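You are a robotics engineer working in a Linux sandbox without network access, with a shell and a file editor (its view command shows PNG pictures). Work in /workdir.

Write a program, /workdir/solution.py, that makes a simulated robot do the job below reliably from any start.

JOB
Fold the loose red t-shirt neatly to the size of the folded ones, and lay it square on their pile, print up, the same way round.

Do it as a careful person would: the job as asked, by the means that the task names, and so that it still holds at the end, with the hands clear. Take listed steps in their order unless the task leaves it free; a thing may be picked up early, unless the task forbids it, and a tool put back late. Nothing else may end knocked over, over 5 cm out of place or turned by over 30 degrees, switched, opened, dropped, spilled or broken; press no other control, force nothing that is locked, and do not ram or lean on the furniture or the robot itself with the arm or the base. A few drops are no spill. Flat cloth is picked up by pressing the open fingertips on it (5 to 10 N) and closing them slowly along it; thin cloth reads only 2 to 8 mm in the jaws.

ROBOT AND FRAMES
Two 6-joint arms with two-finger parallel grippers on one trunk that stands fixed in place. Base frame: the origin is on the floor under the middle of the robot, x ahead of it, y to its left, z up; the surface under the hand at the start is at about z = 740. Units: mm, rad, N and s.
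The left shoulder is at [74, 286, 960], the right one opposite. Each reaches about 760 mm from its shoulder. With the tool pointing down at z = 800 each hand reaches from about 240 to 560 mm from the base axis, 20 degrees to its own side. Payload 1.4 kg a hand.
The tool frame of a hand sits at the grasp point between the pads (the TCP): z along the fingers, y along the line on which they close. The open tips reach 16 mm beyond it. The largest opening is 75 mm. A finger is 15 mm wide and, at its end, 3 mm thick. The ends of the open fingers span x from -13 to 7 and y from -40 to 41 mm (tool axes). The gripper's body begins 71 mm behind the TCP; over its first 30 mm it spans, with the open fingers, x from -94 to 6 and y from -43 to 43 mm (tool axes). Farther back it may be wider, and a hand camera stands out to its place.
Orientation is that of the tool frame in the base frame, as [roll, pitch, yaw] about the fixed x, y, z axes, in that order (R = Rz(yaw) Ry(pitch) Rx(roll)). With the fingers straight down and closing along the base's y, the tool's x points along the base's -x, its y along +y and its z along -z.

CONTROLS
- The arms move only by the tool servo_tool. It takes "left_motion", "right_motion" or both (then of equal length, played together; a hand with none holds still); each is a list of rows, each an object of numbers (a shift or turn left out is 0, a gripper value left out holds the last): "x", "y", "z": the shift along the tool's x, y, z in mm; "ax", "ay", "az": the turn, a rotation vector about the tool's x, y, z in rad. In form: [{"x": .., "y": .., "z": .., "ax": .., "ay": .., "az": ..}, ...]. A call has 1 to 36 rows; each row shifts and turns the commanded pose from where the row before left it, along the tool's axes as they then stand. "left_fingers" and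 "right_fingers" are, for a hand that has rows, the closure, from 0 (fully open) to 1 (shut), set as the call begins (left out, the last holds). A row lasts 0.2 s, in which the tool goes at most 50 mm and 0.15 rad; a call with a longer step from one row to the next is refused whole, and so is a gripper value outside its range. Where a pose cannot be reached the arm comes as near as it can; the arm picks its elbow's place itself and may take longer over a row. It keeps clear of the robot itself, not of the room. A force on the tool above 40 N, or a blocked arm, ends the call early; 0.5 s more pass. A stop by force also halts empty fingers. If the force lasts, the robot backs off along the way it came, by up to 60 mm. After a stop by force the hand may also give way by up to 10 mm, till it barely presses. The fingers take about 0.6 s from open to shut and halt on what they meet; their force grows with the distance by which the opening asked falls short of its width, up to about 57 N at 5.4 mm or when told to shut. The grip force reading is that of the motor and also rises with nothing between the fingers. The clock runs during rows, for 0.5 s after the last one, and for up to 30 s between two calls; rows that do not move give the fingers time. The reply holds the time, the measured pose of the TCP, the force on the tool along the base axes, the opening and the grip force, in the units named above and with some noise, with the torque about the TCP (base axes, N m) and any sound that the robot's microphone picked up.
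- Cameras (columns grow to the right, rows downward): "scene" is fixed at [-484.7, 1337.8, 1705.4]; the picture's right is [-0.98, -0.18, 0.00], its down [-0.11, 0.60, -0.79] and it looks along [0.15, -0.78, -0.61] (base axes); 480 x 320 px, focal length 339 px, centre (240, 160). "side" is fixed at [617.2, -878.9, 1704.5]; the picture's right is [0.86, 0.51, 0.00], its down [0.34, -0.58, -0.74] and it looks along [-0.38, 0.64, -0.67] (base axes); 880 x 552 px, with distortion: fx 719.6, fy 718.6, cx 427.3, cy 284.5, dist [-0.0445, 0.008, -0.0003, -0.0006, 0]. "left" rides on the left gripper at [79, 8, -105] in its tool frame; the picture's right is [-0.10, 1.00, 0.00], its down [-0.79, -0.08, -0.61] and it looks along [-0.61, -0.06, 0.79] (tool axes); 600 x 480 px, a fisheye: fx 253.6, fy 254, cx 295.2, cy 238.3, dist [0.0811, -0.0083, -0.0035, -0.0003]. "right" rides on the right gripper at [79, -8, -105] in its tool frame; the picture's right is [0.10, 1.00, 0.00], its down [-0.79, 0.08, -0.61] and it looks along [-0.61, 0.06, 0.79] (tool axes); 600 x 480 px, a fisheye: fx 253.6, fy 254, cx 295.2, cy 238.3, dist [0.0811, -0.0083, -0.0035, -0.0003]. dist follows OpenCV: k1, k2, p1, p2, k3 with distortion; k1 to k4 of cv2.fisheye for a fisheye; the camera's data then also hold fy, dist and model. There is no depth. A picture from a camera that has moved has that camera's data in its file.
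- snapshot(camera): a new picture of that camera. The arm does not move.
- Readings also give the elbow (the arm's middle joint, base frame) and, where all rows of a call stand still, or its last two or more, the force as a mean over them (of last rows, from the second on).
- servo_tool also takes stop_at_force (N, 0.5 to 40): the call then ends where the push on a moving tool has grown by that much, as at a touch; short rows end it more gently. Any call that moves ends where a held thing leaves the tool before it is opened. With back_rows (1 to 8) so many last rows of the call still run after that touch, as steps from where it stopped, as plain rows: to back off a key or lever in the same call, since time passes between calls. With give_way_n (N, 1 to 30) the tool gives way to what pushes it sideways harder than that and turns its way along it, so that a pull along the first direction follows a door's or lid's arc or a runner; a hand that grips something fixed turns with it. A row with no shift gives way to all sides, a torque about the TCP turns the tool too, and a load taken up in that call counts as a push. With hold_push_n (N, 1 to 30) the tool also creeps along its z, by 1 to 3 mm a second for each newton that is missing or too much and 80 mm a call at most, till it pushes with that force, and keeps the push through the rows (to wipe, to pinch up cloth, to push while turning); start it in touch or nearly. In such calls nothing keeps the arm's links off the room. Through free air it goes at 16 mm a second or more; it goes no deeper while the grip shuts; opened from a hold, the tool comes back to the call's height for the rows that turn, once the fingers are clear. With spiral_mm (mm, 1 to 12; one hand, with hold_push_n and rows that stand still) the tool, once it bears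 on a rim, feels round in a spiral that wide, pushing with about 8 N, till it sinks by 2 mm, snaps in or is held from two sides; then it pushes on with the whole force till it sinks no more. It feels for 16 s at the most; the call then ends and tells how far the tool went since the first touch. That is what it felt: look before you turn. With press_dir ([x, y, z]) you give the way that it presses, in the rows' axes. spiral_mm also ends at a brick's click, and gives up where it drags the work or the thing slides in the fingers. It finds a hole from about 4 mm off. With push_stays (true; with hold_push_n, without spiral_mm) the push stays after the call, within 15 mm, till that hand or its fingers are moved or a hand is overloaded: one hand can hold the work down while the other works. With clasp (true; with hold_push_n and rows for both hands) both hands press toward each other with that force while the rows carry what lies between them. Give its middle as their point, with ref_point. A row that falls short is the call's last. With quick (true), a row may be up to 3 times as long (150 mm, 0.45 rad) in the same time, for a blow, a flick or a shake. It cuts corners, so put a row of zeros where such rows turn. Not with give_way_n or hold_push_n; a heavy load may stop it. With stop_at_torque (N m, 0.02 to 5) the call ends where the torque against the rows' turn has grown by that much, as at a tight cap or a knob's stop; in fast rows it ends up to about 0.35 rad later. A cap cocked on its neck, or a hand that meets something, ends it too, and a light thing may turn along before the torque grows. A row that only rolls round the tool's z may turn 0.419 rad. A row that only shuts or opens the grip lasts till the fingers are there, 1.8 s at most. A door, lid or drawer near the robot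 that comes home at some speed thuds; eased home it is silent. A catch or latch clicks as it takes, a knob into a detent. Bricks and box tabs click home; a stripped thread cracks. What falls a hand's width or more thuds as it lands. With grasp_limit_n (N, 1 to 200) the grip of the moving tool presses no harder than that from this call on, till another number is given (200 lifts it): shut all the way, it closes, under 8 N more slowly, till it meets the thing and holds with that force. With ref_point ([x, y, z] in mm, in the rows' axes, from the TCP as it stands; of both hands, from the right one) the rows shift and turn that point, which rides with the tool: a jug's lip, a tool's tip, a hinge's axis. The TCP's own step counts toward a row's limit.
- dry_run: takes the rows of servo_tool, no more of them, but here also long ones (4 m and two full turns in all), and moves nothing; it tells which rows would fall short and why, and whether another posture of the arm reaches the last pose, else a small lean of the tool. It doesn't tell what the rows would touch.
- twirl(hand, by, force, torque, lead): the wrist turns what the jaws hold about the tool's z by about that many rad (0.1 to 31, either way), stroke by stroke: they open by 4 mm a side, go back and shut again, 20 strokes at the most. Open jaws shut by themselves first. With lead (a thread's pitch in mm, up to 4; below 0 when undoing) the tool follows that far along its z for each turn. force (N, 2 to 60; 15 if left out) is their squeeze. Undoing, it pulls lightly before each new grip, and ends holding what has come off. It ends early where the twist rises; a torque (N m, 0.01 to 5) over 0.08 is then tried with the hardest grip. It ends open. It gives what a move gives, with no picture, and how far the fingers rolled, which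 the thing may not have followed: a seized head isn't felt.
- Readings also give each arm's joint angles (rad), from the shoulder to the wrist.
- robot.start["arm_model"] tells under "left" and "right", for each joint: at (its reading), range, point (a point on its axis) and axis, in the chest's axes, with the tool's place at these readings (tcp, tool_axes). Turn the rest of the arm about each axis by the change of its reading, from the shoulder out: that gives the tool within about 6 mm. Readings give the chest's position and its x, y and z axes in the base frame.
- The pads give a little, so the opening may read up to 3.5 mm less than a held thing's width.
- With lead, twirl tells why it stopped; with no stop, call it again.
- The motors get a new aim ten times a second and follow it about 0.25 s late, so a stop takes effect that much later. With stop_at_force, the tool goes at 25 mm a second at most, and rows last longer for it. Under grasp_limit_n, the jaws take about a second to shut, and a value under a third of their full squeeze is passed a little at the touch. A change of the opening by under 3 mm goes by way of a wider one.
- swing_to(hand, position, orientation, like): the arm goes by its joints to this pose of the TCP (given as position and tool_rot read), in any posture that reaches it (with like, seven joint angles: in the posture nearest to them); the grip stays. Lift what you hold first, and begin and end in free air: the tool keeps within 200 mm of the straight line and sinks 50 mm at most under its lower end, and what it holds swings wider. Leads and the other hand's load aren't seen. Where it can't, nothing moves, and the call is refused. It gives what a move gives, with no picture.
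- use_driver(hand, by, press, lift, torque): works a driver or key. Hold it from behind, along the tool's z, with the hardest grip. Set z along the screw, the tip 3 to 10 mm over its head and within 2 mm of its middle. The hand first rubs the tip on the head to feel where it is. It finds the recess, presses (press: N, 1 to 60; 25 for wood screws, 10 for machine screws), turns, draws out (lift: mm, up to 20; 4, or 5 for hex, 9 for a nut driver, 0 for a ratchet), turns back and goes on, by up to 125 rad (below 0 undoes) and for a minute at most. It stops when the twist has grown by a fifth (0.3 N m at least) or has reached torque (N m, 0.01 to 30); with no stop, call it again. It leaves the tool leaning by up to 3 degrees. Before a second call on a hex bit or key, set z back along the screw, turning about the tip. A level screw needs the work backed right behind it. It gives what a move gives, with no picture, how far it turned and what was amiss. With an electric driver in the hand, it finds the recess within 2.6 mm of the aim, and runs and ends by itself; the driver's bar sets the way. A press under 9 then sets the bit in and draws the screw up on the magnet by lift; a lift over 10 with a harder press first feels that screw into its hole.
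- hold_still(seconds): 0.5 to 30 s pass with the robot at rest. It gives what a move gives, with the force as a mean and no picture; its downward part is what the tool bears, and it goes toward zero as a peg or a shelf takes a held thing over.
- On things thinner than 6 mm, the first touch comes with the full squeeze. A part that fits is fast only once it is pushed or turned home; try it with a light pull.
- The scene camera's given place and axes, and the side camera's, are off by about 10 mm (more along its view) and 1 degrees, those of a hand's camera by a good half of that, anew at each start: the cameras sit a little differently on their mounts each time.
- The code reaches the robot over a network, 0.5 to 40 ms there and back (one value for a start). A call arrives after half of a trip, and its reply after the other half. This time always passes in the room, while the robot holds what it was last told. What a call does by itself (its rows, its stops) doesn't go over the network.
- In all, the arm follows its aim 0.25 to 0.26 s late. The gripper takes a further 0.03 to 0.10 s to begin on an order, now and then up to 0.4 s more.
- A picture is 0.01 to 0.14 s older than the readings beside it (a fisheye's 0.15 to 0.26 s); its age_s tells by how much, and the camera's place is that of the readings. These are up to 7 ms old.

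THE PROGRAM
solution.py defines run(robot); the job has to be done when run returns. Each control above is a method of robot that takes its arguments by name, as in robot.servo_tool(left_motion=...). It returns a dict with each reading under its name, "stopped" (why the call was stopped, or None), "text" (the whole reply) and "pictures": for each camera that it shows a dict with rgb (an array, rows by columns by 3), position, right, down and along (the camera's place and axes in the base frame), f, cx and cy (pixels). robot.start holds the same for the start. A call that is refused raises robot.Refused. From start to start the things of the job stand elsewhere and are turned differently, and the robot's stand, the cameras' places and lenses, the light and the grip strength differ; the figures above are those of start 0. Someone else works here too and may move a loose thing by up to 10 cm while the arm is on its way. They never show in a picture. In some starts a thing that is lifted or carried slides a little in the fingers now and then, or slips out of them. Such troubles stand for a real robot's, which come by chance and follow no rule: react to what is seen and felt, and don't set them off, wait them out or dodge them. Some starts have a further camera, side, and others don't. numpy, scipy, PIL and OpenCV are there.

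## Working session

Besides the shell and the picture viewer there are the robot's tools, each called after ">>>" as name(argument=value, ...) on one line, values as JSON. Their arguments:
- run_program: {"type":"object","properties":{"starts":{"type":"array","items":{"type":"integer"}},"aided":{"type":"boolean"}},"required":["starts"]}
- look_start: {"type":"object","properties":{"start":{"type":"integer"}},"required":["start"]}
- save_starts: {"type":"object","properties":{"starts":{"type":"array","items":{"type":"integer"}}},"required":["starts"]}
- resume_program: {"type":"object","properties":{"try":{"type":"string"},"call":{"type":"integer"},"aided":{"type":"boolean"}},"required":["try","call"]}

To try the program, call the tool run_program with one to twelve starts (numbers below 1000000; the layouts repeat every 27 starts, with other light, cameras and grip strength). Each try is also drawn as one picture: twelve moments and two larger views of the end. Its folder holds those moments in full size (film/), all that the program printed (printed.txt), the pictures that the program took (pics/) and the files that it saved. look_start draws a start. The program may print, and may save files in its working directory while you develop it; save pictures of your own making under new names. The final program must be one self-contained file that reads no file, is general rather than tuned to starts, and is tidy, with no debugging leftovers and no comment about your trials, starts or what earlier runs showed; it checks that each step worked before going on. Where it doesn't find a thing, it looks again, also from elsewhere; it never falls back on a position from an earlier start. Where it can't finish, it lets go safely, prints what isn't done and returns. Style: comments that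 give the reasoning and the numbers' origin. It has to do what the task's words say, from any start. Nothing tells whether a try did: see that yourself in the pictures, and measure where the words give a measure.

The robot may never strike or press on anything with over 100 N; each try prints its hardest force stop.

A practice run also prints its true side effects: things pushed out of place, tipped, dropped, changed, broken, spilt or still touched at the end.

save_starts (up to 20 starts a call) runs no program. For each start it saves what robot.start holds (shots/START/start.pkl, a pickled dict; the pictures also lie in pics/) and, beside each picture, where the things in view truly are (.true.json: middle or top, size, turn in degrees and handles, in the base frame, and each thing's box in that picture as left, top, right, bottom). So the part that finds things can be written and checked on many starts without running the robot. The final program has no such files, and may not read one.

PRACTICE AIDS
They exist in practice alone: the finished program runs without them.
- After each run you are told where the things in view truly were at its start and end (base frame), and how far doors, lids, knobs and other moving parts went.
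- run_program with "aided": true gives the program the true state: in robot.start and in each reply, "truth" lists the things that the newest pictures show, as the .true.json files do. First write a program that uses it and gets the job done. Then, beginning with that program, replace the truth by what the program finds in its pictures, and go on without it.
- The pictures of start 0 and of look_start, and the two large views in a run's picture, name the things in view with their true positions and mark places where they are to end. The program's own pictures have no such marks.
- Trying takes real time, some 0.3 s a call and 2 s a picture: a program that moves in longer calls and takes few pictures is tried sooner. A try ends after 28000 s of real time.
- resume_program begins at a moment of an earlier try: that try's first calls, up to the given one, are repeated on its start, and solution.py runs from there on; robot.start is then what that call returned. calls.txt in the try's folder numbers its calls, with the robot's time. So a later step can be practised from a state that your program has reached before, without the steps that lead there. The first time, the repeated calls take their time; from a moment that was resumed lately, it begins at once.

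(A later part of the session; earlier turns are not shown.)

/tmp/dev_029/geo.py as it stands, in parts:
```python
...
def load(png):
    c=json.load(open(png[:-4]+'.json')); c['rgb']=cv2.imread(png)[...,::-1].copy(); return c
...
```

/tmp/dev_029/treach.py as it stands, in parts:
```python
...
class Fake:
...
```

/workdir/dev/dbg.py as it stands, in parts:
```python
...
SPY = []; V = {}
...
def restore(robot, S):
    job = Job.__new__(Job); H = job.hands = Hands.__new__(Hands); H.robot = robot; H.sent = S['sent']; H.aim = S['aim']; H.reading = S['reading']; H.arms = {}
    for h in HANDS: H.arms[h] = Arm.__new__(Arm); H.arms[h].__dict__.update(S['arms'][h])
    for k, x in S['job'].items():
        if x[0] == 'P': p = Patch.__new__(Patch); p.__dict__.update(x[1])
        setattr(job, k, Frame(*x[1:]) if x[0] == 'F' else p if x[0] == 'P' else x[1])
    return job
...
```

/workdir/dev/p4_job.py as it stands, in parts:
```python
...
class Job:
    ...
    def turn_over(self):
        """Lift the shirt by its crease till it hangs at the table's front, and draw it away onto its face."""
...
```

```bash
cd /workdir; cat > /tmp/t2.py <<'E'
import sys; sys.path.insert(0,'/workdir/dev')
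from treach import *
for run in ('029_start77','029_start47'):
    L=pickle.load(open(f'/workdir/runs/{run}/log.pkl','rb'))['saved']; F=Fake(L['turn_over'],True); J=F.job; H=J.hands; F.Refused=KeyError
    m.SPY[:]=[type('X',(),dict(cams=[],n=0,layout=0,truth={}))]; m.PEEK=False
    m.Job.held=lambda s,h:None; m.Job.see=lambda s,n:setattr(s,'patch',m.restore(F,L['second_fold']).patch); m.note=lambda *a:None
    print(H.arms['left'].range.T); J.turn_over()
E
python3 /tmp/t2.py | grep -E "margin (-|0.0|0.1[0-2])|^ ?\[" | cut -c1-170; sed -n '/-- turn_over/,/== second/p' runs/029_start77/trace.txt | cut -c1-210 | head -8
```

```text
[[-2.58 -1.54  0.03 -1.54  0.03 -2.06]
 [ 3.02  2.06  3.05  1.54  3.11  2.06]]
left 9 [ 297.  179. 1053.] q [ 0.62 -0.05  1.58  1.42  1.62 -0.77] margin 0.12 3 tilt 11 [404.17   0.09   0.77]
left 10 [ 288.  183. 1072.] q [ 0.64 -0.13  1.59  1.43  1.63 -0.81] margin 0.11 3 tilt 15 [403.77   0.1    0.81]
left 11 [ 278.  185. 1091.] q [ 0.67 -0.21  1.58  1.44  1.65 -0.83] margin 0.10 3 tilt 19 [404.26   0.11   0.83]
left 12 [ 267.  186. 1110.] q [ 0.72 -0.28  1.57  1.45  1.67 -0.85] margin 0.09 3 tilt 24 [406.05   0.12   0.85]
left 13 [ 257.  187. 1129.] q [ 0.76 -0.34  1.55  1.46  1.7  -0.87] margin 0.07 3 tilt 28 [408.99   0.13   0.87]
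right 3 [ 511. -246.  908.] q [0.03 0.86 0.89 1.42 1.57 1.23] margin 0.12 3 tilt nan [489.66   0.09   1.23]
right 4 [ 492. -243.  936.] q [0.03 0.77 0.94 1.46 1.57 1.29] margin 0.07 3 tilt 1 [484.71   0.13   1.29]
right 5 [ 469. -230.  959.] q [0.06 0.64 1.06 1.47 1.57 1.38] margin 0.06 3 tilt 1 [473.74   0.14   1.38]
right 6 [ 446. -218.  981.] q [0.1  0.48 1.22 1.42 1.56 1.47] margin 0.11 3 tilt nan [455.1    0.09   1.47]
right 12 [ 287. -183. 1103.] q [ 0.27 -0.38  1.73  1.42  1.49  2.  ] margin 0.06 5 tilt 22 [379.17   0.09   2.  ]
right 13 [ 257. -184. 1121.] q [ 0.28 -0.52  1.76  1.46  1.46  2.08] margin -0.02 5 tilt 26 [374.1    0.13   2.08]
left 1 [ 278.  187. 1109.] q [ 0.69 -0.26  1.56  1.44  1.66 -0.93] margin 0.09 3 tilt 23 [407.48   0.11   0.93]
left 2 [ 299.  187. 1089.] q [ 0.63 -0.17  1.57  1.42  1.65 -0.98] margin 0.12 3 tilt 19 [407.1    0.09   0.98]
right 1 [ 278. -184. 1102.] q [ 0.27 -0.43  1.77  1.43  1.48  2.06] margin -0.00 5 tilt 22 [373.01   0.1    2.06]
right 2 [ 299. -183. 1082.] q [ 0.27 -0.31  1.75  1.42  1.51  2.05] margin 0.01 5 tilt 17 [376.85   0.09   2.05]
right 3 [ 319. -183. 1062.] q [ 0.26 -0.24  1.77  1.35  1.52  2.04] margin 0.02 5 tilt 15 [372.18   0.02   2.04]
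right 4 [ 340. -183. 1041.] q [ 0.24 -0.16  1.78  1.28  1.53  2.02] margin 0.04 5 tilt 14 [370.03  -0.05   2.02]
right 5 [ 361. -183. 1020.] q [ 0.23 -0.07  1.78  1.22  1.54  2.01] margin 0.05 5 tilt 12 [370.6   -0.11   2.01]
right 6 [ 382. -183.  999.] q [0.22 0.02 1.76 1.17 1.54 1.99] margin 0.07 5 tilt 11 [373.89  -0.16   1.99]
right 7 [ 403. -183.  978.] q [0.21 0.12 1.73 1.13 1.55 1.98] margin 0.08 5 tilt 9 [379.88  -0.2    1.98]
right 8 [ 423. -182.  957.] q [0.2  0.23 1.68 1.1  1.55 1.97] margin 0.09 5 tilt 8 [388.51  -0.23   1.97]
right 9 [ 444. -182.  937.] q [0.19 0.34 1.61 1.08 1.56 1.96] margin 0.10 5 tilt 6 [399.63  -0.25   1.96]
right 10 [ 465. -182.  916.] q [0.18 0.46 1.53 1.08 1.56 1.95] margin 0.11 5 tilt 4 [413.11  -0.25   1.95]
right 11 [ 486. -182.  895.] q [0.17 0.58 1.42 1.09 1.56 1.95] margin 0.11 5 tilt 3 [428.72  -0.24   1.95]
right 12 [ 507. -182.  875.] q [0.17 0.72 1.27 1.14 1.56 1.94] margin 0.12 5 tilt nan [449.71  -0.19   1.94]
[[-2.58 -1.54  0.03 -1.54  0.03 -2.06]
 [ 3.02  2.06  3.05  1.54  3.11  2.06]]
left 10 [ 246.  197. 1070.] q [ 0.65 -0.32  1.73  1.42  1.59 -0.7 ] margin 0.12 3 tilt 18 [379.22   0.09   0.7 ]
left 11 [ 238.  198. 1087.] q [ 0.69 -0.39  1.72  1.43  1.61 -0.72] margin 0.10 3 tilt 22 [382.12   0.1    0.72]
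left 12 [ 229.  200. 1104.] q [ 0.74 -0.45  1.69  1.45  1.63 -0.73] margin 0.09 3 tilt 26 [386.07   0.12   0.73]
left 13 [ 220.  201. 1121.] q [ 0.8  -0.5   1.66  1.47  1.66 -0.74] margin 0.07 3 tilt 30 [390.94   0.13   0.74]
right 12 [ 248. -201. 1097.] q [ 0.65 -0.39  1.68  1.42  1.6  -0.76] margin 0.12 3 tilt 24 [387.58   0.09  -0.76]
right 13 [ 219. -203. 1113.] q [ 0.72 -0.48  1.67  1.46  1.61 -0.63] margin 0.07 3 tilt 28 [390.04   0.13  -0.63]
left 1 [ 236.  201. 1106.] q [ 0.72 -0.46  1.71  1.42  1.63 -0.81] margin 0.12 3 tilt 27 [383.54   0.09   0.81]
left 2 [ 251.  200. 1093.] q [ 0.66 -0.33  1.65  1.47  1.61 -0.85] margin 0.06 3 tilt 20 [393.29   0.14   0.85]
right 1 [ 235. -203. 1098.] q [ 0.66 -0.44  1.71  1.42  1.59 -0.69] margin 0.12 3 tilt 26 [383.21   0.09  -0.69]
right 2 [ 250. -202. 1087.] q [ 0.62 -0.3   1.65  1.48  1.57 -0.72] margin 0.06 3 tilt 18 [394.04   0.15  -0.72]
  -- turn_over after call 80
 81 t= 98.8 r= 686 turn_over | l n2 [317  46  55] off[-2  1 -5] F[ 1 -1 -1] g3.2 | r n2 [ 555 -234   49] off[ -5  -1 -11] F[ 2  0 -1] g3.2 
 82 t=102.0 r= 712 turn_over | l n13 [264 183 368] off[ 1 -2 -4] F[ 1 -1 -1] g3.2 | r n13 [ 262 -188  370] off[-1 -4 -2] F[0 1 0] g3.2 
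 83 t=106.3 r= 739 turn_over | l n18 [643 182  19] off[-5 -3  5] F[-5  1  0] g3.2 | r n18 [ 639 -186   14] off[-9 -1  1] F[-4  0  0] g3.2 
 84 t=107.1 r= 744 turn_over.settle | l n1 [653 182   8] off[ 0 -4  4] F[ 1 -1  1] g3.2 | r n1 [ 654 -183   15] off[-3  0  7] F[1 0 1] g3.2 
 85 t=107.8 r= 750 turn_over.settle | l n1 [653 182   8] off[ 4 -6  5] F[ 3 -1  2] g3.2 | r n1 [ 651 -184    5] off[0 0 3] F[2 0 2] g3.2 
 86 t=108.6 r= 756 turn_over.settle | l n1 [651 183   8] off[ 6 -7  5] F[3 0 2] g3.2 | r n1 [ 651 -184    5] off[2 1 1] F[4 1 1] g3.2 
 89 t=110.0 r= 768 turn_over.stay.stay | l n1 [655 185  11] off[ 9 -5  8] F[ 1 -1  1] g26.4 | r n1 [ 655 -184    8] off[6 0 4] F[2 1 2] g26.1 /workdir/dev/treach.py:15: RuntimeWarning: invalid value encountered in arccos
  if s.verbose: print(h,i+1,s.p[h][0].round(),'q',q,'margin %.2f'%margin.min(),margin.argmin(),'tilt %.0f'%np.degrees(np.arccos(-s.p[h][1][2,2])),np.array(A.posture(*s.p[h])))
```

```bash
cd /workdir; ls dev; wc -l dev/p*.py; cat dev/p4_job.py
```

```text
ab.py
aid.py
ba.py
c1.py
cf.sh
crop.py
cross.py
dbg.py
e1.py
e2.py
e3.py
e4.py
e5.py
e6.py
e7.py
fake.py
fake2.py
fin.py
final.sh
fit.py
fit1.py
flap.py
geo.py
head.py
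lay.py
ld.py
lib0.py
m1.py
mk.py
old
osheet.py
p0_base.py
p1_view.py
p2_motion.py
p3_shapes.py
p4_job.py
p5_run.py
pile.py
pnp.pkl
pnp.py
row.sh
sheet.py
show.py
sides.py
sum.sh
tags.py
tanch.py
tcal.py
tfit.py
tfront.py
them.py
tlow.py
tpat.py
tr.py
treach.py
var.py
  164 dev/p0_base.py
  278 dev/p1_view.py
  182 dev/p2_motion.py
  135 dev/p3_shapes.py
  440 dev/p4_job.py
   16 dev/p5_run.py
    6 dev/pile.py
   70 dev/pnp.py
 1291 total


# ---------------------------------------------------------------- the job

# Places to look from, for the left hand and mirrored for the right: fingertips' x, y, z, yaw, tilt.
SURVEY = (335, 290, 1085, -42, 30)
CLOSER = (380, 220, 1040, -50, 22)
WIDER = (350, 420, 1085, -10, 25)
# High and low, near and far and turned both ways, so that each joint's error shows.
CALIBRATION = ((290, 150, 980, 0, 0), (380, 150, 880, -5, 0), (540, 150, 850, -75, 0), (300, 170, 830, -85, 0),
               (430, 170, 860, 40, 0), (400, 140, 820, -30, 0), (470, 190, 1020, -30, 20), CLOSER, SURVEY)
STRIP, PACKET = 12.0, 20.0      # heights at which the outline is seen after the long folds and after the cross fold
PILE = 42.0         # height of the pile: two folded shirts of 21 mm
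TOLERANCE = 25.0    # how far the job lets the shirt's size and edges differ from the pile's


class Job:
    def __init__(self, robot):
        self.hands = Hands(robot)
        self.patch, self.level = None, CLOTH    # the shirt's outline as last seen, and the height it is seen at
        self.shirt = self.strip = None          # its frame as a spread shirt, and as a strip after the long folds
        self.grips = {}                         # where the hands have taken it for the first fold
        self.pile = self.size = None            # frame (u toward the collar), length and width of the folded ones
        self.free = self.front = None           # the span in y of the free table, and the x of its front edge
        self.report = ""

    # ---- looking

    def look_from(self, place):
        x, y, z, yaw, tilt = place
        self.hands.travel({hand: (np.array([x, y * SIDE[hand], z]), down(yaw * SIDE[hand], tilt)) for hand in HANDS})
        return self.hands.look()

    def look_down(self, centre):
        """Two pictures of the right hand from either side of a spot, its camera 0.33 m over the pile."""
        hands, views = self.hands, []
        outward = bearing(centre - hands.arms["right"].base)
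        for yaw in (outward + 65, outward - 65):
            hands.travel({"right": (at(centre + 20 * heading(yaw), 255), down(yaw))}, gap=OPEN)
            views += hands.look(["right"])
        return views

    def see(self, near):
        """Find the shirt's outline from above, looking from more places while part of it is out of view."""
        views = []
        for place in (CLOSER, SURVEY, WIDER):
            views += self.look_from(place)
            # It covers at least half a folded shirt's area, and lies to the right of the tape gun.
            found = [patch for patch in patches(views, self.level) if patch.area > 20000 and patch.centre[1] < self.free[1]]
            if found:
                self.patch = max(found, key=lambda patch: patch.depth(near))
                if self.patch.seen.mean() > 0.8:
                    return
        raise Trouble("the shirt is not wholly to be seen")

    def survey(self):
        """Calibrate arms and cameras on the shirt, and find what stands round it."""
        hands, views = self.hands, []
        for place in (SURVEY,) + CALIBRATION:
            views += self.look_from(place)
        before, after = patches(views[:2]), patches(views[-2:])
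        if not before or not after or np.linalg.norm(before[0].centre - after[0].centre) > 12:
            raise Trouble("the shirt is not to be seen lying still")
        sides = ConvexHull(before[0].points).equations
        misfits = calibrate(views, hands.arms, lambda p, margin: (p @ sides[:, :2].T + sides[:, 2]).max(1) < margin + 20)
        for hand in HANDS:
            hands.adopt(hand, hands.sent[hand])
        if np.median(misfits) > 1.5:
            raise Trouble("the pictures of the shirt do not agree")
        views = views[-4:] + self.look_from(WIDER)
        shirt, *others = patches(views)
        # Of the other red things within reach, the pile stands on the right and the tape gun on the left.
        right = [patch for patch in others if patch.centre[0] < 700 and patch.centre[1] < shirt.centre[1]]
        left = [patch for patch in others if patch.centre[0] < 650 and patch.centre[1] > shirt.centre[1]]
        if not right:
            raise Trouble("the pile is not to be seen")
        self.free = right[0].points[:, 1].max(), min([patch.points[:, 1].min() for patch in left] + [500])
        self.front = front_edge(views)
        self.find_pile(np.array([right[0].centre[0], self.free[0] - 110]))
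        self.patch = shirt

    def find_pile(self, near):
        """Measure the pile from right above, where its height does not shift its outline."""
        for _ in range(3):
            patch = patch_near(self.look_down(near), near, PILE - 4)
            near, aside = patch.centre, np.linalg.norm(patch.centre - near)
            if aside < 40 and patch.seen.mean() > 0.6:
                pile, size = packet_in(patch)
                if self.pile and np.abs(size - self.size).max() > TOLERANCE:
                    raise Trouble("the shirt lies partly on the pile")
                self.pile, self.size = pile, size
                return
        raise Trouble("the pile is not wholly to be seen")

    def middle(self, wanted, right, left):
        """The y nearest to the wanted one with so much free table to either side; the pile's side counts first."""
        return max(min(wanted, self.free[1] - left), self.free[0] + right)

    # ---- touching

    def approach(self, spots, gap, count):
        """Bring the hands over their spots and look again. Returns the spots, shifted with the outline near them."""
        self.hands.travel({hand: (at(xy, Hands.TRAVEL), R) for hand, (xy, R) in spots.items()}, gap)
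        shifted = {}
        for view in self.hands.look(spots):
            xy, R = spots[view.hand]
            shift = drift(self.patch, patch_near([view], xy, self.level), xy, count)
            if shift is None or np.linalg.norm(shift) > 30:
                raise Trouble("the shirt does not lie where it was seen")
            shifted[view.hand] = xy + shift, R
        return shifted

    def pinch(self, spots, gap, force=5):
        """Pinch up the cloth. Returns where each hand took it, or None if one holds nothing."""
        spots = self.approach(spots, gap, 70)
        empty = self.hands.pinch(spots, gap, force, 0.5 * (self.level - CLOTH))
        return None if empty else {hand: xy for hand, (xy, R) in spots.items()}

    def held(self, hands):
        if not all(self.hands.holds(hand) for hand in hands):
            raise Trouble("the cloth slipped out of the fingers")

    def slide(self, start, goal, spots, pivot, yaws):
        """Press on spots (u, v) of the cloth and slide it from one frame to another: the table is slippery."""
        def track(t):
            frame = between(start, goal, t, pivot)
            return {hand: (frame(*spot), down(yaws[hand] + wrap(goal.angle - start.angle) * t)) for hand, spot in spots.items()}
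        self.approach(track(0.0), 16, 150)
        self.hands.touch(track(0.0), 16, 3, self.level - CLOTH)
        self.hands.wipe(track, 3)
        self.hands.lift_off(spots, 25)
        self.see(goal(*pivot))

    def let_go(self):
        """Lower what the hands hold till it lies, open them and draw them up."""
        hands = self.hands
        for hand in HANDS:
            x, y, z = hands.aim[hand][0]
            with suppress(Trouble):
                if hands.holds(hand):
                    hands.move({hand: [((x, y, min(z, TABLE + 70)), None)]}, step=25)
            with suppress(Trouble):
                hands.stay([hand], gap=30)
        for hand in HANDS:
            x, y, z = hands.aim[hand][0]
            with suppress(Trouble):
                hands.move({hand: [((x, y + 25 * SIDE[hand], max(z, TABLE + 130)), None)]})

    @contextmanager
    def carrying(self):
        """Where a carry is cut short, let go: the look after it tells whether the fold was made."""
        try:
            yield
        except Trouble as trouble:
            print("Letting go early: %s." % trouble)
            self.let_go()

    # ---- first long fold

    def first_fold(self):
        self.bring_near()
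        self.take_shoulder()
        self.open_hem()
        self.take_hem()
        self.turn_over()

    def bring_near(self):
        """Turn the collar toward the right hand, so that each hand reaches one end of the shirt's right side."""
        shoulder = 515 + max(0, self.front - 200), self.middle(-190, 75, 500)
        goal = Frame(Frame(shoulder, -55)(30, 100), -55)
        self.shirt, matched = find_shirt(self.patch)
        # Less than 480 of the outline's 1800 mm leaves the shirt's place in doubt.
        if matched < 480 or not len(self.patch.print):
            raise Trouble("the shirt does not lie spread out with its print up")
        for _ in range(3):
            self.shirt, matched = fit_shirt(self.patch, self.shirt, lambda u, v: (u > -300) & (v < 60), (40, 30, 20, 14, 10, 10))
            if matched < 250:
                raise Trouble("the shirt is crumpled")
            turned = wrap(goal.angle - self.shirt.angle)
            if abs(turned) < 9 and np.linalg.norm(self.shirt(-30, -100) - goal(-30, -100)) < 30:
                return
            # Spots far apart on a diagonal draw the cloth between them round instead of rucking it.
            self.slide(self.shirt, goal, {"left": (-275, 122), "right": (-80, -135)}, (-210, 0),
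                       {"left": -25 - turned / 2, "right": 25 - turned / 2})
            self.shirt = goal
        raise Trouble("the shirt does not slide into reach")

    def take_shoulder(self):
        """Pinch the right shoulder half the pile's width from the neck, where the crease is to begin."""
        top, _ = fit_shirt(self.patch, self.shirt, lambda u, v: (u > -100) & (v < 110), (25, 18, 12, 10))
        spot = top(-33, -self.size[1] / 2 - 4)      # 22 mm below the seam, so that the whole fingertips bear on cloth
        self.grips = self.pinch({"right": (spot, self.hands.upright("right", spot, top.angle + 172))}, 30)
        if not self.grips:
            raise Trouble("the shoulder was not caught")

    def open_hem(self):
        """Wipe a folded-over corner of the hem open while the right hand holds the shirt by its shoulder."""
        hands, shoulder, R = self.hands, self.grips["right"], self.hands.aim["right"][1]
        for wipes in range(4):
            shirt, patch = self.shirt, self.patch
            corner = shirt(HEM[0], -HEM[1])
            missing = -patch.depth(corner)
            if missing < 14 or (wipes > 1 and missing < 45):    # a small dog-ear falls open as the shirt hangs
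                return
            if wipes == 3:
                raise Trouble("the hem does not open")
            if missing < 45:
                start = shirt(-300, -115)
            else:
                # The flap's tip is the corner's mirror image in the edge that cuts it off.
                u, v = shirt.local(patch.points).T
                inside = patch.seen & (u < -200) & (u > HEM[0] + 15) & (v > 25 - HEM[1]) & (v < 60)
                tip = mirrored(corner, line_through(patch.points[inside], bearing(patch.normals[inside].mean(0))))
                start = tip + 24 * shirt.u + 16 * shirt.v
            end = shirt(HEM[0] - 28, -122)
            way = unit(end - start)
            # The hands work 150 mm apart here, so they lean away from each other.
            hands.move({"right": [(at(shoulder, 28), lean(R, way, 32))]})

            def track(t):
                return {"left": (start + (end - start) * t, down(bearing(-way), 7 - 27 * min(1, 2 * t)))}
            hands.touch(track(0.0), 30, 2)
            hands.wipe(track, 2, stops=(0.5, 1.0))
            hands.lift_off(["left"], 30)
            self.held(["right"])
            shirt = Frame(Frame(shoulder, shirt.angle)(33, 105), shirt.angle)
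            hands.move({"left": [(at(shirt(-330, -40), 230), down(shirt.angle, 0))], "right": [(at(shoulder, 12), R)]})
            self.patch = patch_near(hands.look(["left"]), shirt(-300, -50), CLOTH)
            self.shirt, _ = fit_shirt(self.patch, shirt, lambda u, v: u < -230)

    def take_hem(self):
        """Pinch the hem where the crease is to end."""
        hands = self.hands
        hem = straight_edge(self.patch, self.shirt, np.array([-1.0, 0]), (-150, -50))
        side = straight_edge(self.patch, self.shirt, np.array([0, -1.0]), (-390, -250))
        # The pinch gathers 25 mm of the side's width, and the crease forms beyond that.
        crease = Frame(side(self.size[1] / 2 - HEM[1] + 25, 0), side.angle)
        # Front and back together read 3 mm and more in the jaws. The front alone would hang in pleats.
        for inset, least in ((26, 2.95), (32, 2.95), (38, 2.95), (30, 2.0)):
            spot = crossing(Frame(hem(-inset, 0), hem.angle), crease)
            grip = self.pinch({"left": (spot, hands.upright("left", spot, bearing(self.grips["right"] - spot)))}, 46, 6)
            if grip and hands.reading["left_finger_gap"] > least:
                self.grips.update(grip)
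                return
            hands.stay(["left"], gap=46)
        raise Trouble("the hem was not caught")

    def turn_over(self):
        """Lift the shirt by its crease till it hangs at the table's front, and draw it away onto its face."""
        hands, grips = self.hands, self.grips
        ridge = Frame((grips["left"] + grips["right"]) / 2, bearing(grips["right"] - grips["left"]))
        half = np.linalg.norm(grips["right"] - grips["left"]) / 2 + 4       # 4 mm more keep the crease taut
        y, near = self.middle(0, 260, 260), max(225, self.front + 15)
        far = near + 385
        yaws = {hand: bearing(-hands.aim[hand][1][:2, 0]) for hand in HANDS}

        def poses(*way):
            return {hand: [(at(Frame(middle, angle)(-SIDE[hand] * half, 0), height), down(yaws[hand] + angle - ridge.angle))
                           for middle, angle, height in way] for hand in HANDS}
        # From the crease to the far cuff the shirt measures 360 mm.
        lift = poses((ridge.origin - [30, 0], ridge.angle - 10, 170), ((near + 75, y), -78, 300), ((near, y), -90, 372))
        # Sinking about as fast as it is drawn, the cloth lies down without sliding; the last stretch pulls it flat.
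        lay = poses(((near + 30, y), -90, 342), ((near + 235, y), -90, 130), ((far - 35, y), -90, 22), ((far, y), -90, 14))
        hands.move(poses((ridge.origin, ridge.angle, 60)), step=30)
        self.held(HANDS)
        with self.carrying():
            hands.move(lift, step=35)
            hands.move(lay, step=30)
            hands.settle({hand: lay[hand][-1][0] - UP * 6 for hand in HANDS}, within=4)
            self.held(HANDS)
            hands.stay(HANDS, gap=26)
        self.shirt = Frame((far - 90, y - half - 28), -90)
        self.see(self.shirt(-210, 0))
        self.shirt, matched = fit_shirt(self.patch, self.shirt, lambda u, v: v < 80)
        if matched < 350 or len(self.patch.print) > 400:    # the open side's outline is 1050 mm long
            raise Trouble("the shirt did not come to lie flat on its face")

    # ---- second long fold

    def second_fold(self):
        """Fold the near side in by its cuff and hem corner, so that the collar lies midway between the creases."""
        hands, patch = self.hands, self.patch
        self.shirt = shirt = fit_shirt(patch, self.shirt, lambda u, v: v < 80)[0]
        crease = straight_edge(patch, shirt, np.array([0, 1.0]), (-380, -50))
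        collar, _ = fit_shirt(patch, shirt, lambda u, v: (u > -40) & (v < 75), (20, 12, 10))
        # The strip is made no wider than the pile: the two halves of the cross fold never quite coincide.
        width = np.clip(-2 * crease.local(collar.origin)[0], self.size[1] - 8, self.size[1] + 2)
        line = Frame(crease(-width, 0), crease.angle)
        sleeve, _ = fit_shirt(patch, shirt, lambda u, v: (u > -190) & (v < -150), (30, 20, 12, 10))
        side, _ = fit_shirt(patch, shirt, lambda u, v: (u < -260) & (v < 0), (30, 20, 12, 10))
        inward = {"right": unit(sleeve.v - 0.27 * sleeve.u), "left": side.v}
        # With 32 mm between them, one finger stands on the cloth and the other scoops its edge off the table.
        along = [side(HEM[0] + u, 4 - HEM[1]) for u in (17, 30, 45, 60)]    # farther from a corner that is turned under
        spots = {"right": sleeve(CUFF[0], -CUFF[1]) + 10 * inward["right"],
                 "left": next((spot for spot in along if patch.depth(spot) > -5), along[0])}
        if min(patch.depth(spot) for spot in spots.values()) < -12:
            raise Trouble("the sleeve or the side does not lie open")
        spots = self.pinch({hand: (spot, hands.upright(hand, spot, bearing(inward[hand]) - 90 * SIDE[hand]))
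                            for hand, spot in spots.items()}, 32)
        if not spots:
            raise Trouble("the side was not caught")
        # Each hand ends short of its spot's mirror image by the cloth that the fold and the pinch take up.
        short = {"left": 30, "right": 46}
        paths = {hand: arc(spots[hand], mirrored(spots[hand], line) - short[hand] * line.u, hands.aim[hand][1]) for hand in HANDS}
        with self.carrying():
            hands.follow(paths, step=28)
            hands.settle({hand: paths[hand][-1][0] for hand in HANDS}, within=4)
            self.held(HANDS)
            hands.stay(HANDS, gap=26)
            # The pinched edge still points back; the opened fingers stroke it over.
            hands.move({hand: [(hands.aim[hand][0] + np.r_[22 * crease.u, 2], None)] for hand in HANDS}, step=12)
        self.level = STRIP
        self.see(shirt(-210, 0))
        self.strip, (_, width) = rectangle(self.patch, shirt.angle)
        if width > self.size[1] + 2 * TOLERANCE:
            self.level = CLOTH
            raise Trouble("the side did not stay folded in")

    # ---- cross fold

    def turn_strip(self):
        """Slide the strip round till its collar faces the robot: it then points the pile's way once folded."""
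        for _ in range(3):
            self.strip, (length, _) = rectangle(self.patch, self.strip.angle)
            if length < -HEM[0] - 40:
                raise Trouble("the strip does not lie flat")
            goal = Frame((max(235, self.front + 20) + length / 2, self.middle(0, 260, 0)), 180)
            turned = wrap(goal.angle - self.strip.angle)
            if abs(turned) < 9 and np.linalg.norm(self.strip.origin - goal.origin) < 30:
                return
            self.slide(self.strip, goal, {"left": (-110, -55), "right": (110, 55)}, (0, 0), {"left": -80 - turned, "right": -25 - turned})
            self.strip = goal
        raise Trouble("the strip does not slide into reach")

    def take_corner(self, hand):
        """Pinch all layers at one end of the strip's shoulder line. Returns the spot."""
        strip, points = self.strip, self.strip.local(self.patch.points)
        side = points[points[:, 0] > points[:, 0].max() - 80, 1] * -SIDE[hand]
        v = -SIDE[hand] * (np.percentile(side, 90) - 17)
        edge = points[np.abs(points[:, 1] - v) < 4, 0].max()
        for bite in (38, 43, 48):       # how far the inner finger reaches over the edge; the outer stands 7 mm off it
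            spot = strip(edge - (bite - 7) / 2, v)
            if self.pinch({hand: (spot, lean(down(strip.angle + 90 * SIDE[hand]), -strip.u, 6))}, bite + 7, 7):
                return spot
            self.hands.stay([hand], gap=30)
        raise Trouble("a shoulder was not caught")

    def cross_fold(self):
        """Roll the shoulders over onto the hem, which brings print and collar up."""
        self.turn_strip()
        hands, strip = self.hands, self.strip
        # Two upright hands do not fit side by side, so the left one pinches first and leans out of the way.
        spots = {"left": self.take_corner("left")}
        hands.move({"left": [(at(spots["left"], 16), down(strip.angle + 90, 42))]})
        spots["right"] = self.take_corner("right")
        # The grips go twice the packet's length, less the cloth beyond them and in the fold.
        far = 2 * self.size[0] - 69
        middle = strip.local((spots["left"] + spots["right"]) / 2)[0]

        def pose(hand, gone, height, swing):
            u, v = strip.local(spots[hand])
            xy = strip(middle - gone + (u - middle) * (1 - 2 * gone / far), v - 3 * SIDE[hand])
            return at(xy, height), lean(down(strip.angle + 90 * SIDE[hand], 24), -strip.u, swing)
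        hands.move({hand: [pose(hand, 5, 40, 5)] for hand in HANDS}, step=30)
        self.held(HANDS)
        with self.carrying():
            # A low roll leaves the lower half its weight on the table, so that it is not dragged along.
            hands.move({hand: [pose(hand, 75, 70, -10), pose(hand, 0.58 * far, 70, -20), pose(hand, far - 60, 62, -15)]
                        for hand in HANDS}, step=30)
            # The arms trail their command at this reach; making that up beforehand lets both come down together.
            ends = {hand: pose(hand, far, 30, -15) for hand in HANDS}
            hands.move({hand: [(tip + hands.aim[hand][0] - hands.tip(hand), R)] for hand, (tip, R) in ends.items()}, step=25)
            self.held(HANDS)
            hands.stay(HANDS, gap=26)
            hands.move({hand: [(hands.aim[hand][0] + np.r_[-30 * strip.u, -14], None)] for hand in HANDS}, step=12)
        self.level = PACKET
        self.see(strip(-110, 0))
        # Seen aslant, raised shoulders make the packet look up to 40 mm larger than it is.
        if len(self.patch.print) < 400 or (packet_in(self.patch)[1] > self.size + 40 + TOLERANCE).any():
            self.level = STRIP
            raise Trouble("the shoulders did not stay folded over")

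    # ---- onto the pile

    def put_on_pile(self):
        """Draw the packet onto the pile by the corner between its fold and its right side, which holds all layers."""
        hands = self.hands
        self.find_pile(self.pile.origin)
        packet, _ = packet_in(self.patch)
        inward = unit(packet.u + packet.v)
        spot = self.patch.farthest(-inward) + 11 * inward       # the outer finger stands 12 mm off the corner
        grip = self.pinch({"right": (spot, lean(down(bearing(inward) - 90), inward, 16))}, 46)
        if not grip:
            raise Trouble("the packet was not caught")
        # The inner finger stays on the cloth as the jaws shut, so the grip comes to lie inside the corner.
        start = Frame(grip["right"] + 16 * inward, packet.angle)
        # Cloth gives, and so it follows a bend some degrees later than a trailer would.
        goal = Frame(self.pile(*([30, 17] - self.size / 2)), self.pile.angle - 3.5)
        frames = trailing(start, goal)
        steps = [np.linalg.norm(b.origin - a.origin) for a, b in zip(frames, frames[1:])]
        to_go = sum(steps) - np.r_[0, np.cumsum(steps)]
        # The cloth hangs 20 mm under the fingertips and the arm sags 15 mm. Held well over the pile,
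        # the packet's underside is a ramp that slides up its rim instead of pushing it.
        heights = PILE + np.interp(to_go, (0, 25, 130, 330, 400), (18, 63, 63, 52, 30))
        path = [(at(frame.origin, z), lean(down(frame.angle - 45), frame.u + frame.v, 35)) for frame, z in zip(frames, heights)]
        hands.move({"right": path[:1]}, step=20)
        self.held(["right"])
        hands.follow({"right": path[1:]}, step=18)
        self.held(["right"])
        hands.settle({"right": path[-1][0]}, within=3)
        hands.stay(["right"], gap=36)
        hands.move({"right": [(hands.aim["right"][0] + np.r_[-25 * unit(self.pile.u + self.pile.v), 30], None)]})

    def inspect(self):
        """Measure from above how the shirt lies on the pile."""
        stack = patch_near(self.look_down(self.pile.origin), self.pile.origin, PILE + 12)
        packet, size = packet_in(stack)
        # The pile's rounded rim makes it look 4 mm smaller all round than it is.
        beyond = (np.percentile(np.abs(self.pile.local(stack.points)), 99, axis=0) - self.size / 2 - 4).max()
        turned = wrap(packet.angle - self.pile.angle)
        self.report = ("the shirt measures %.0f x %.0f mm on a pile of %.0f x %.0f mm, is turned by %.0f degrees "
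                       "and reaches %.0f mm beyond the pile" % (*size, *(self.size + 8), turned, max(beyond, 0)))
        if beyond > TOLERANCE or abs(turned) > 12 or np.abs(size - self.size - 8).max() > TOLERANCE:
            raise Trouble(self.report)

    # ---- the whole

    def attempt(self, step, tries):
        """Do a step; where it does not work, let go, look again and begin it anew. Returns why it failed at first."""
        reasons = []
        while len(reasons) < tries:
            try:
                if reasons and self.patch:
                    self.see(self.patch.centre)
                step()
                return None
            except (Trouble, ValueError) as trouble:    # a fit fails where the outline lacks the part it needs
                reasons.append(trouble)
                self.let_go()
        return reasons[0]
```

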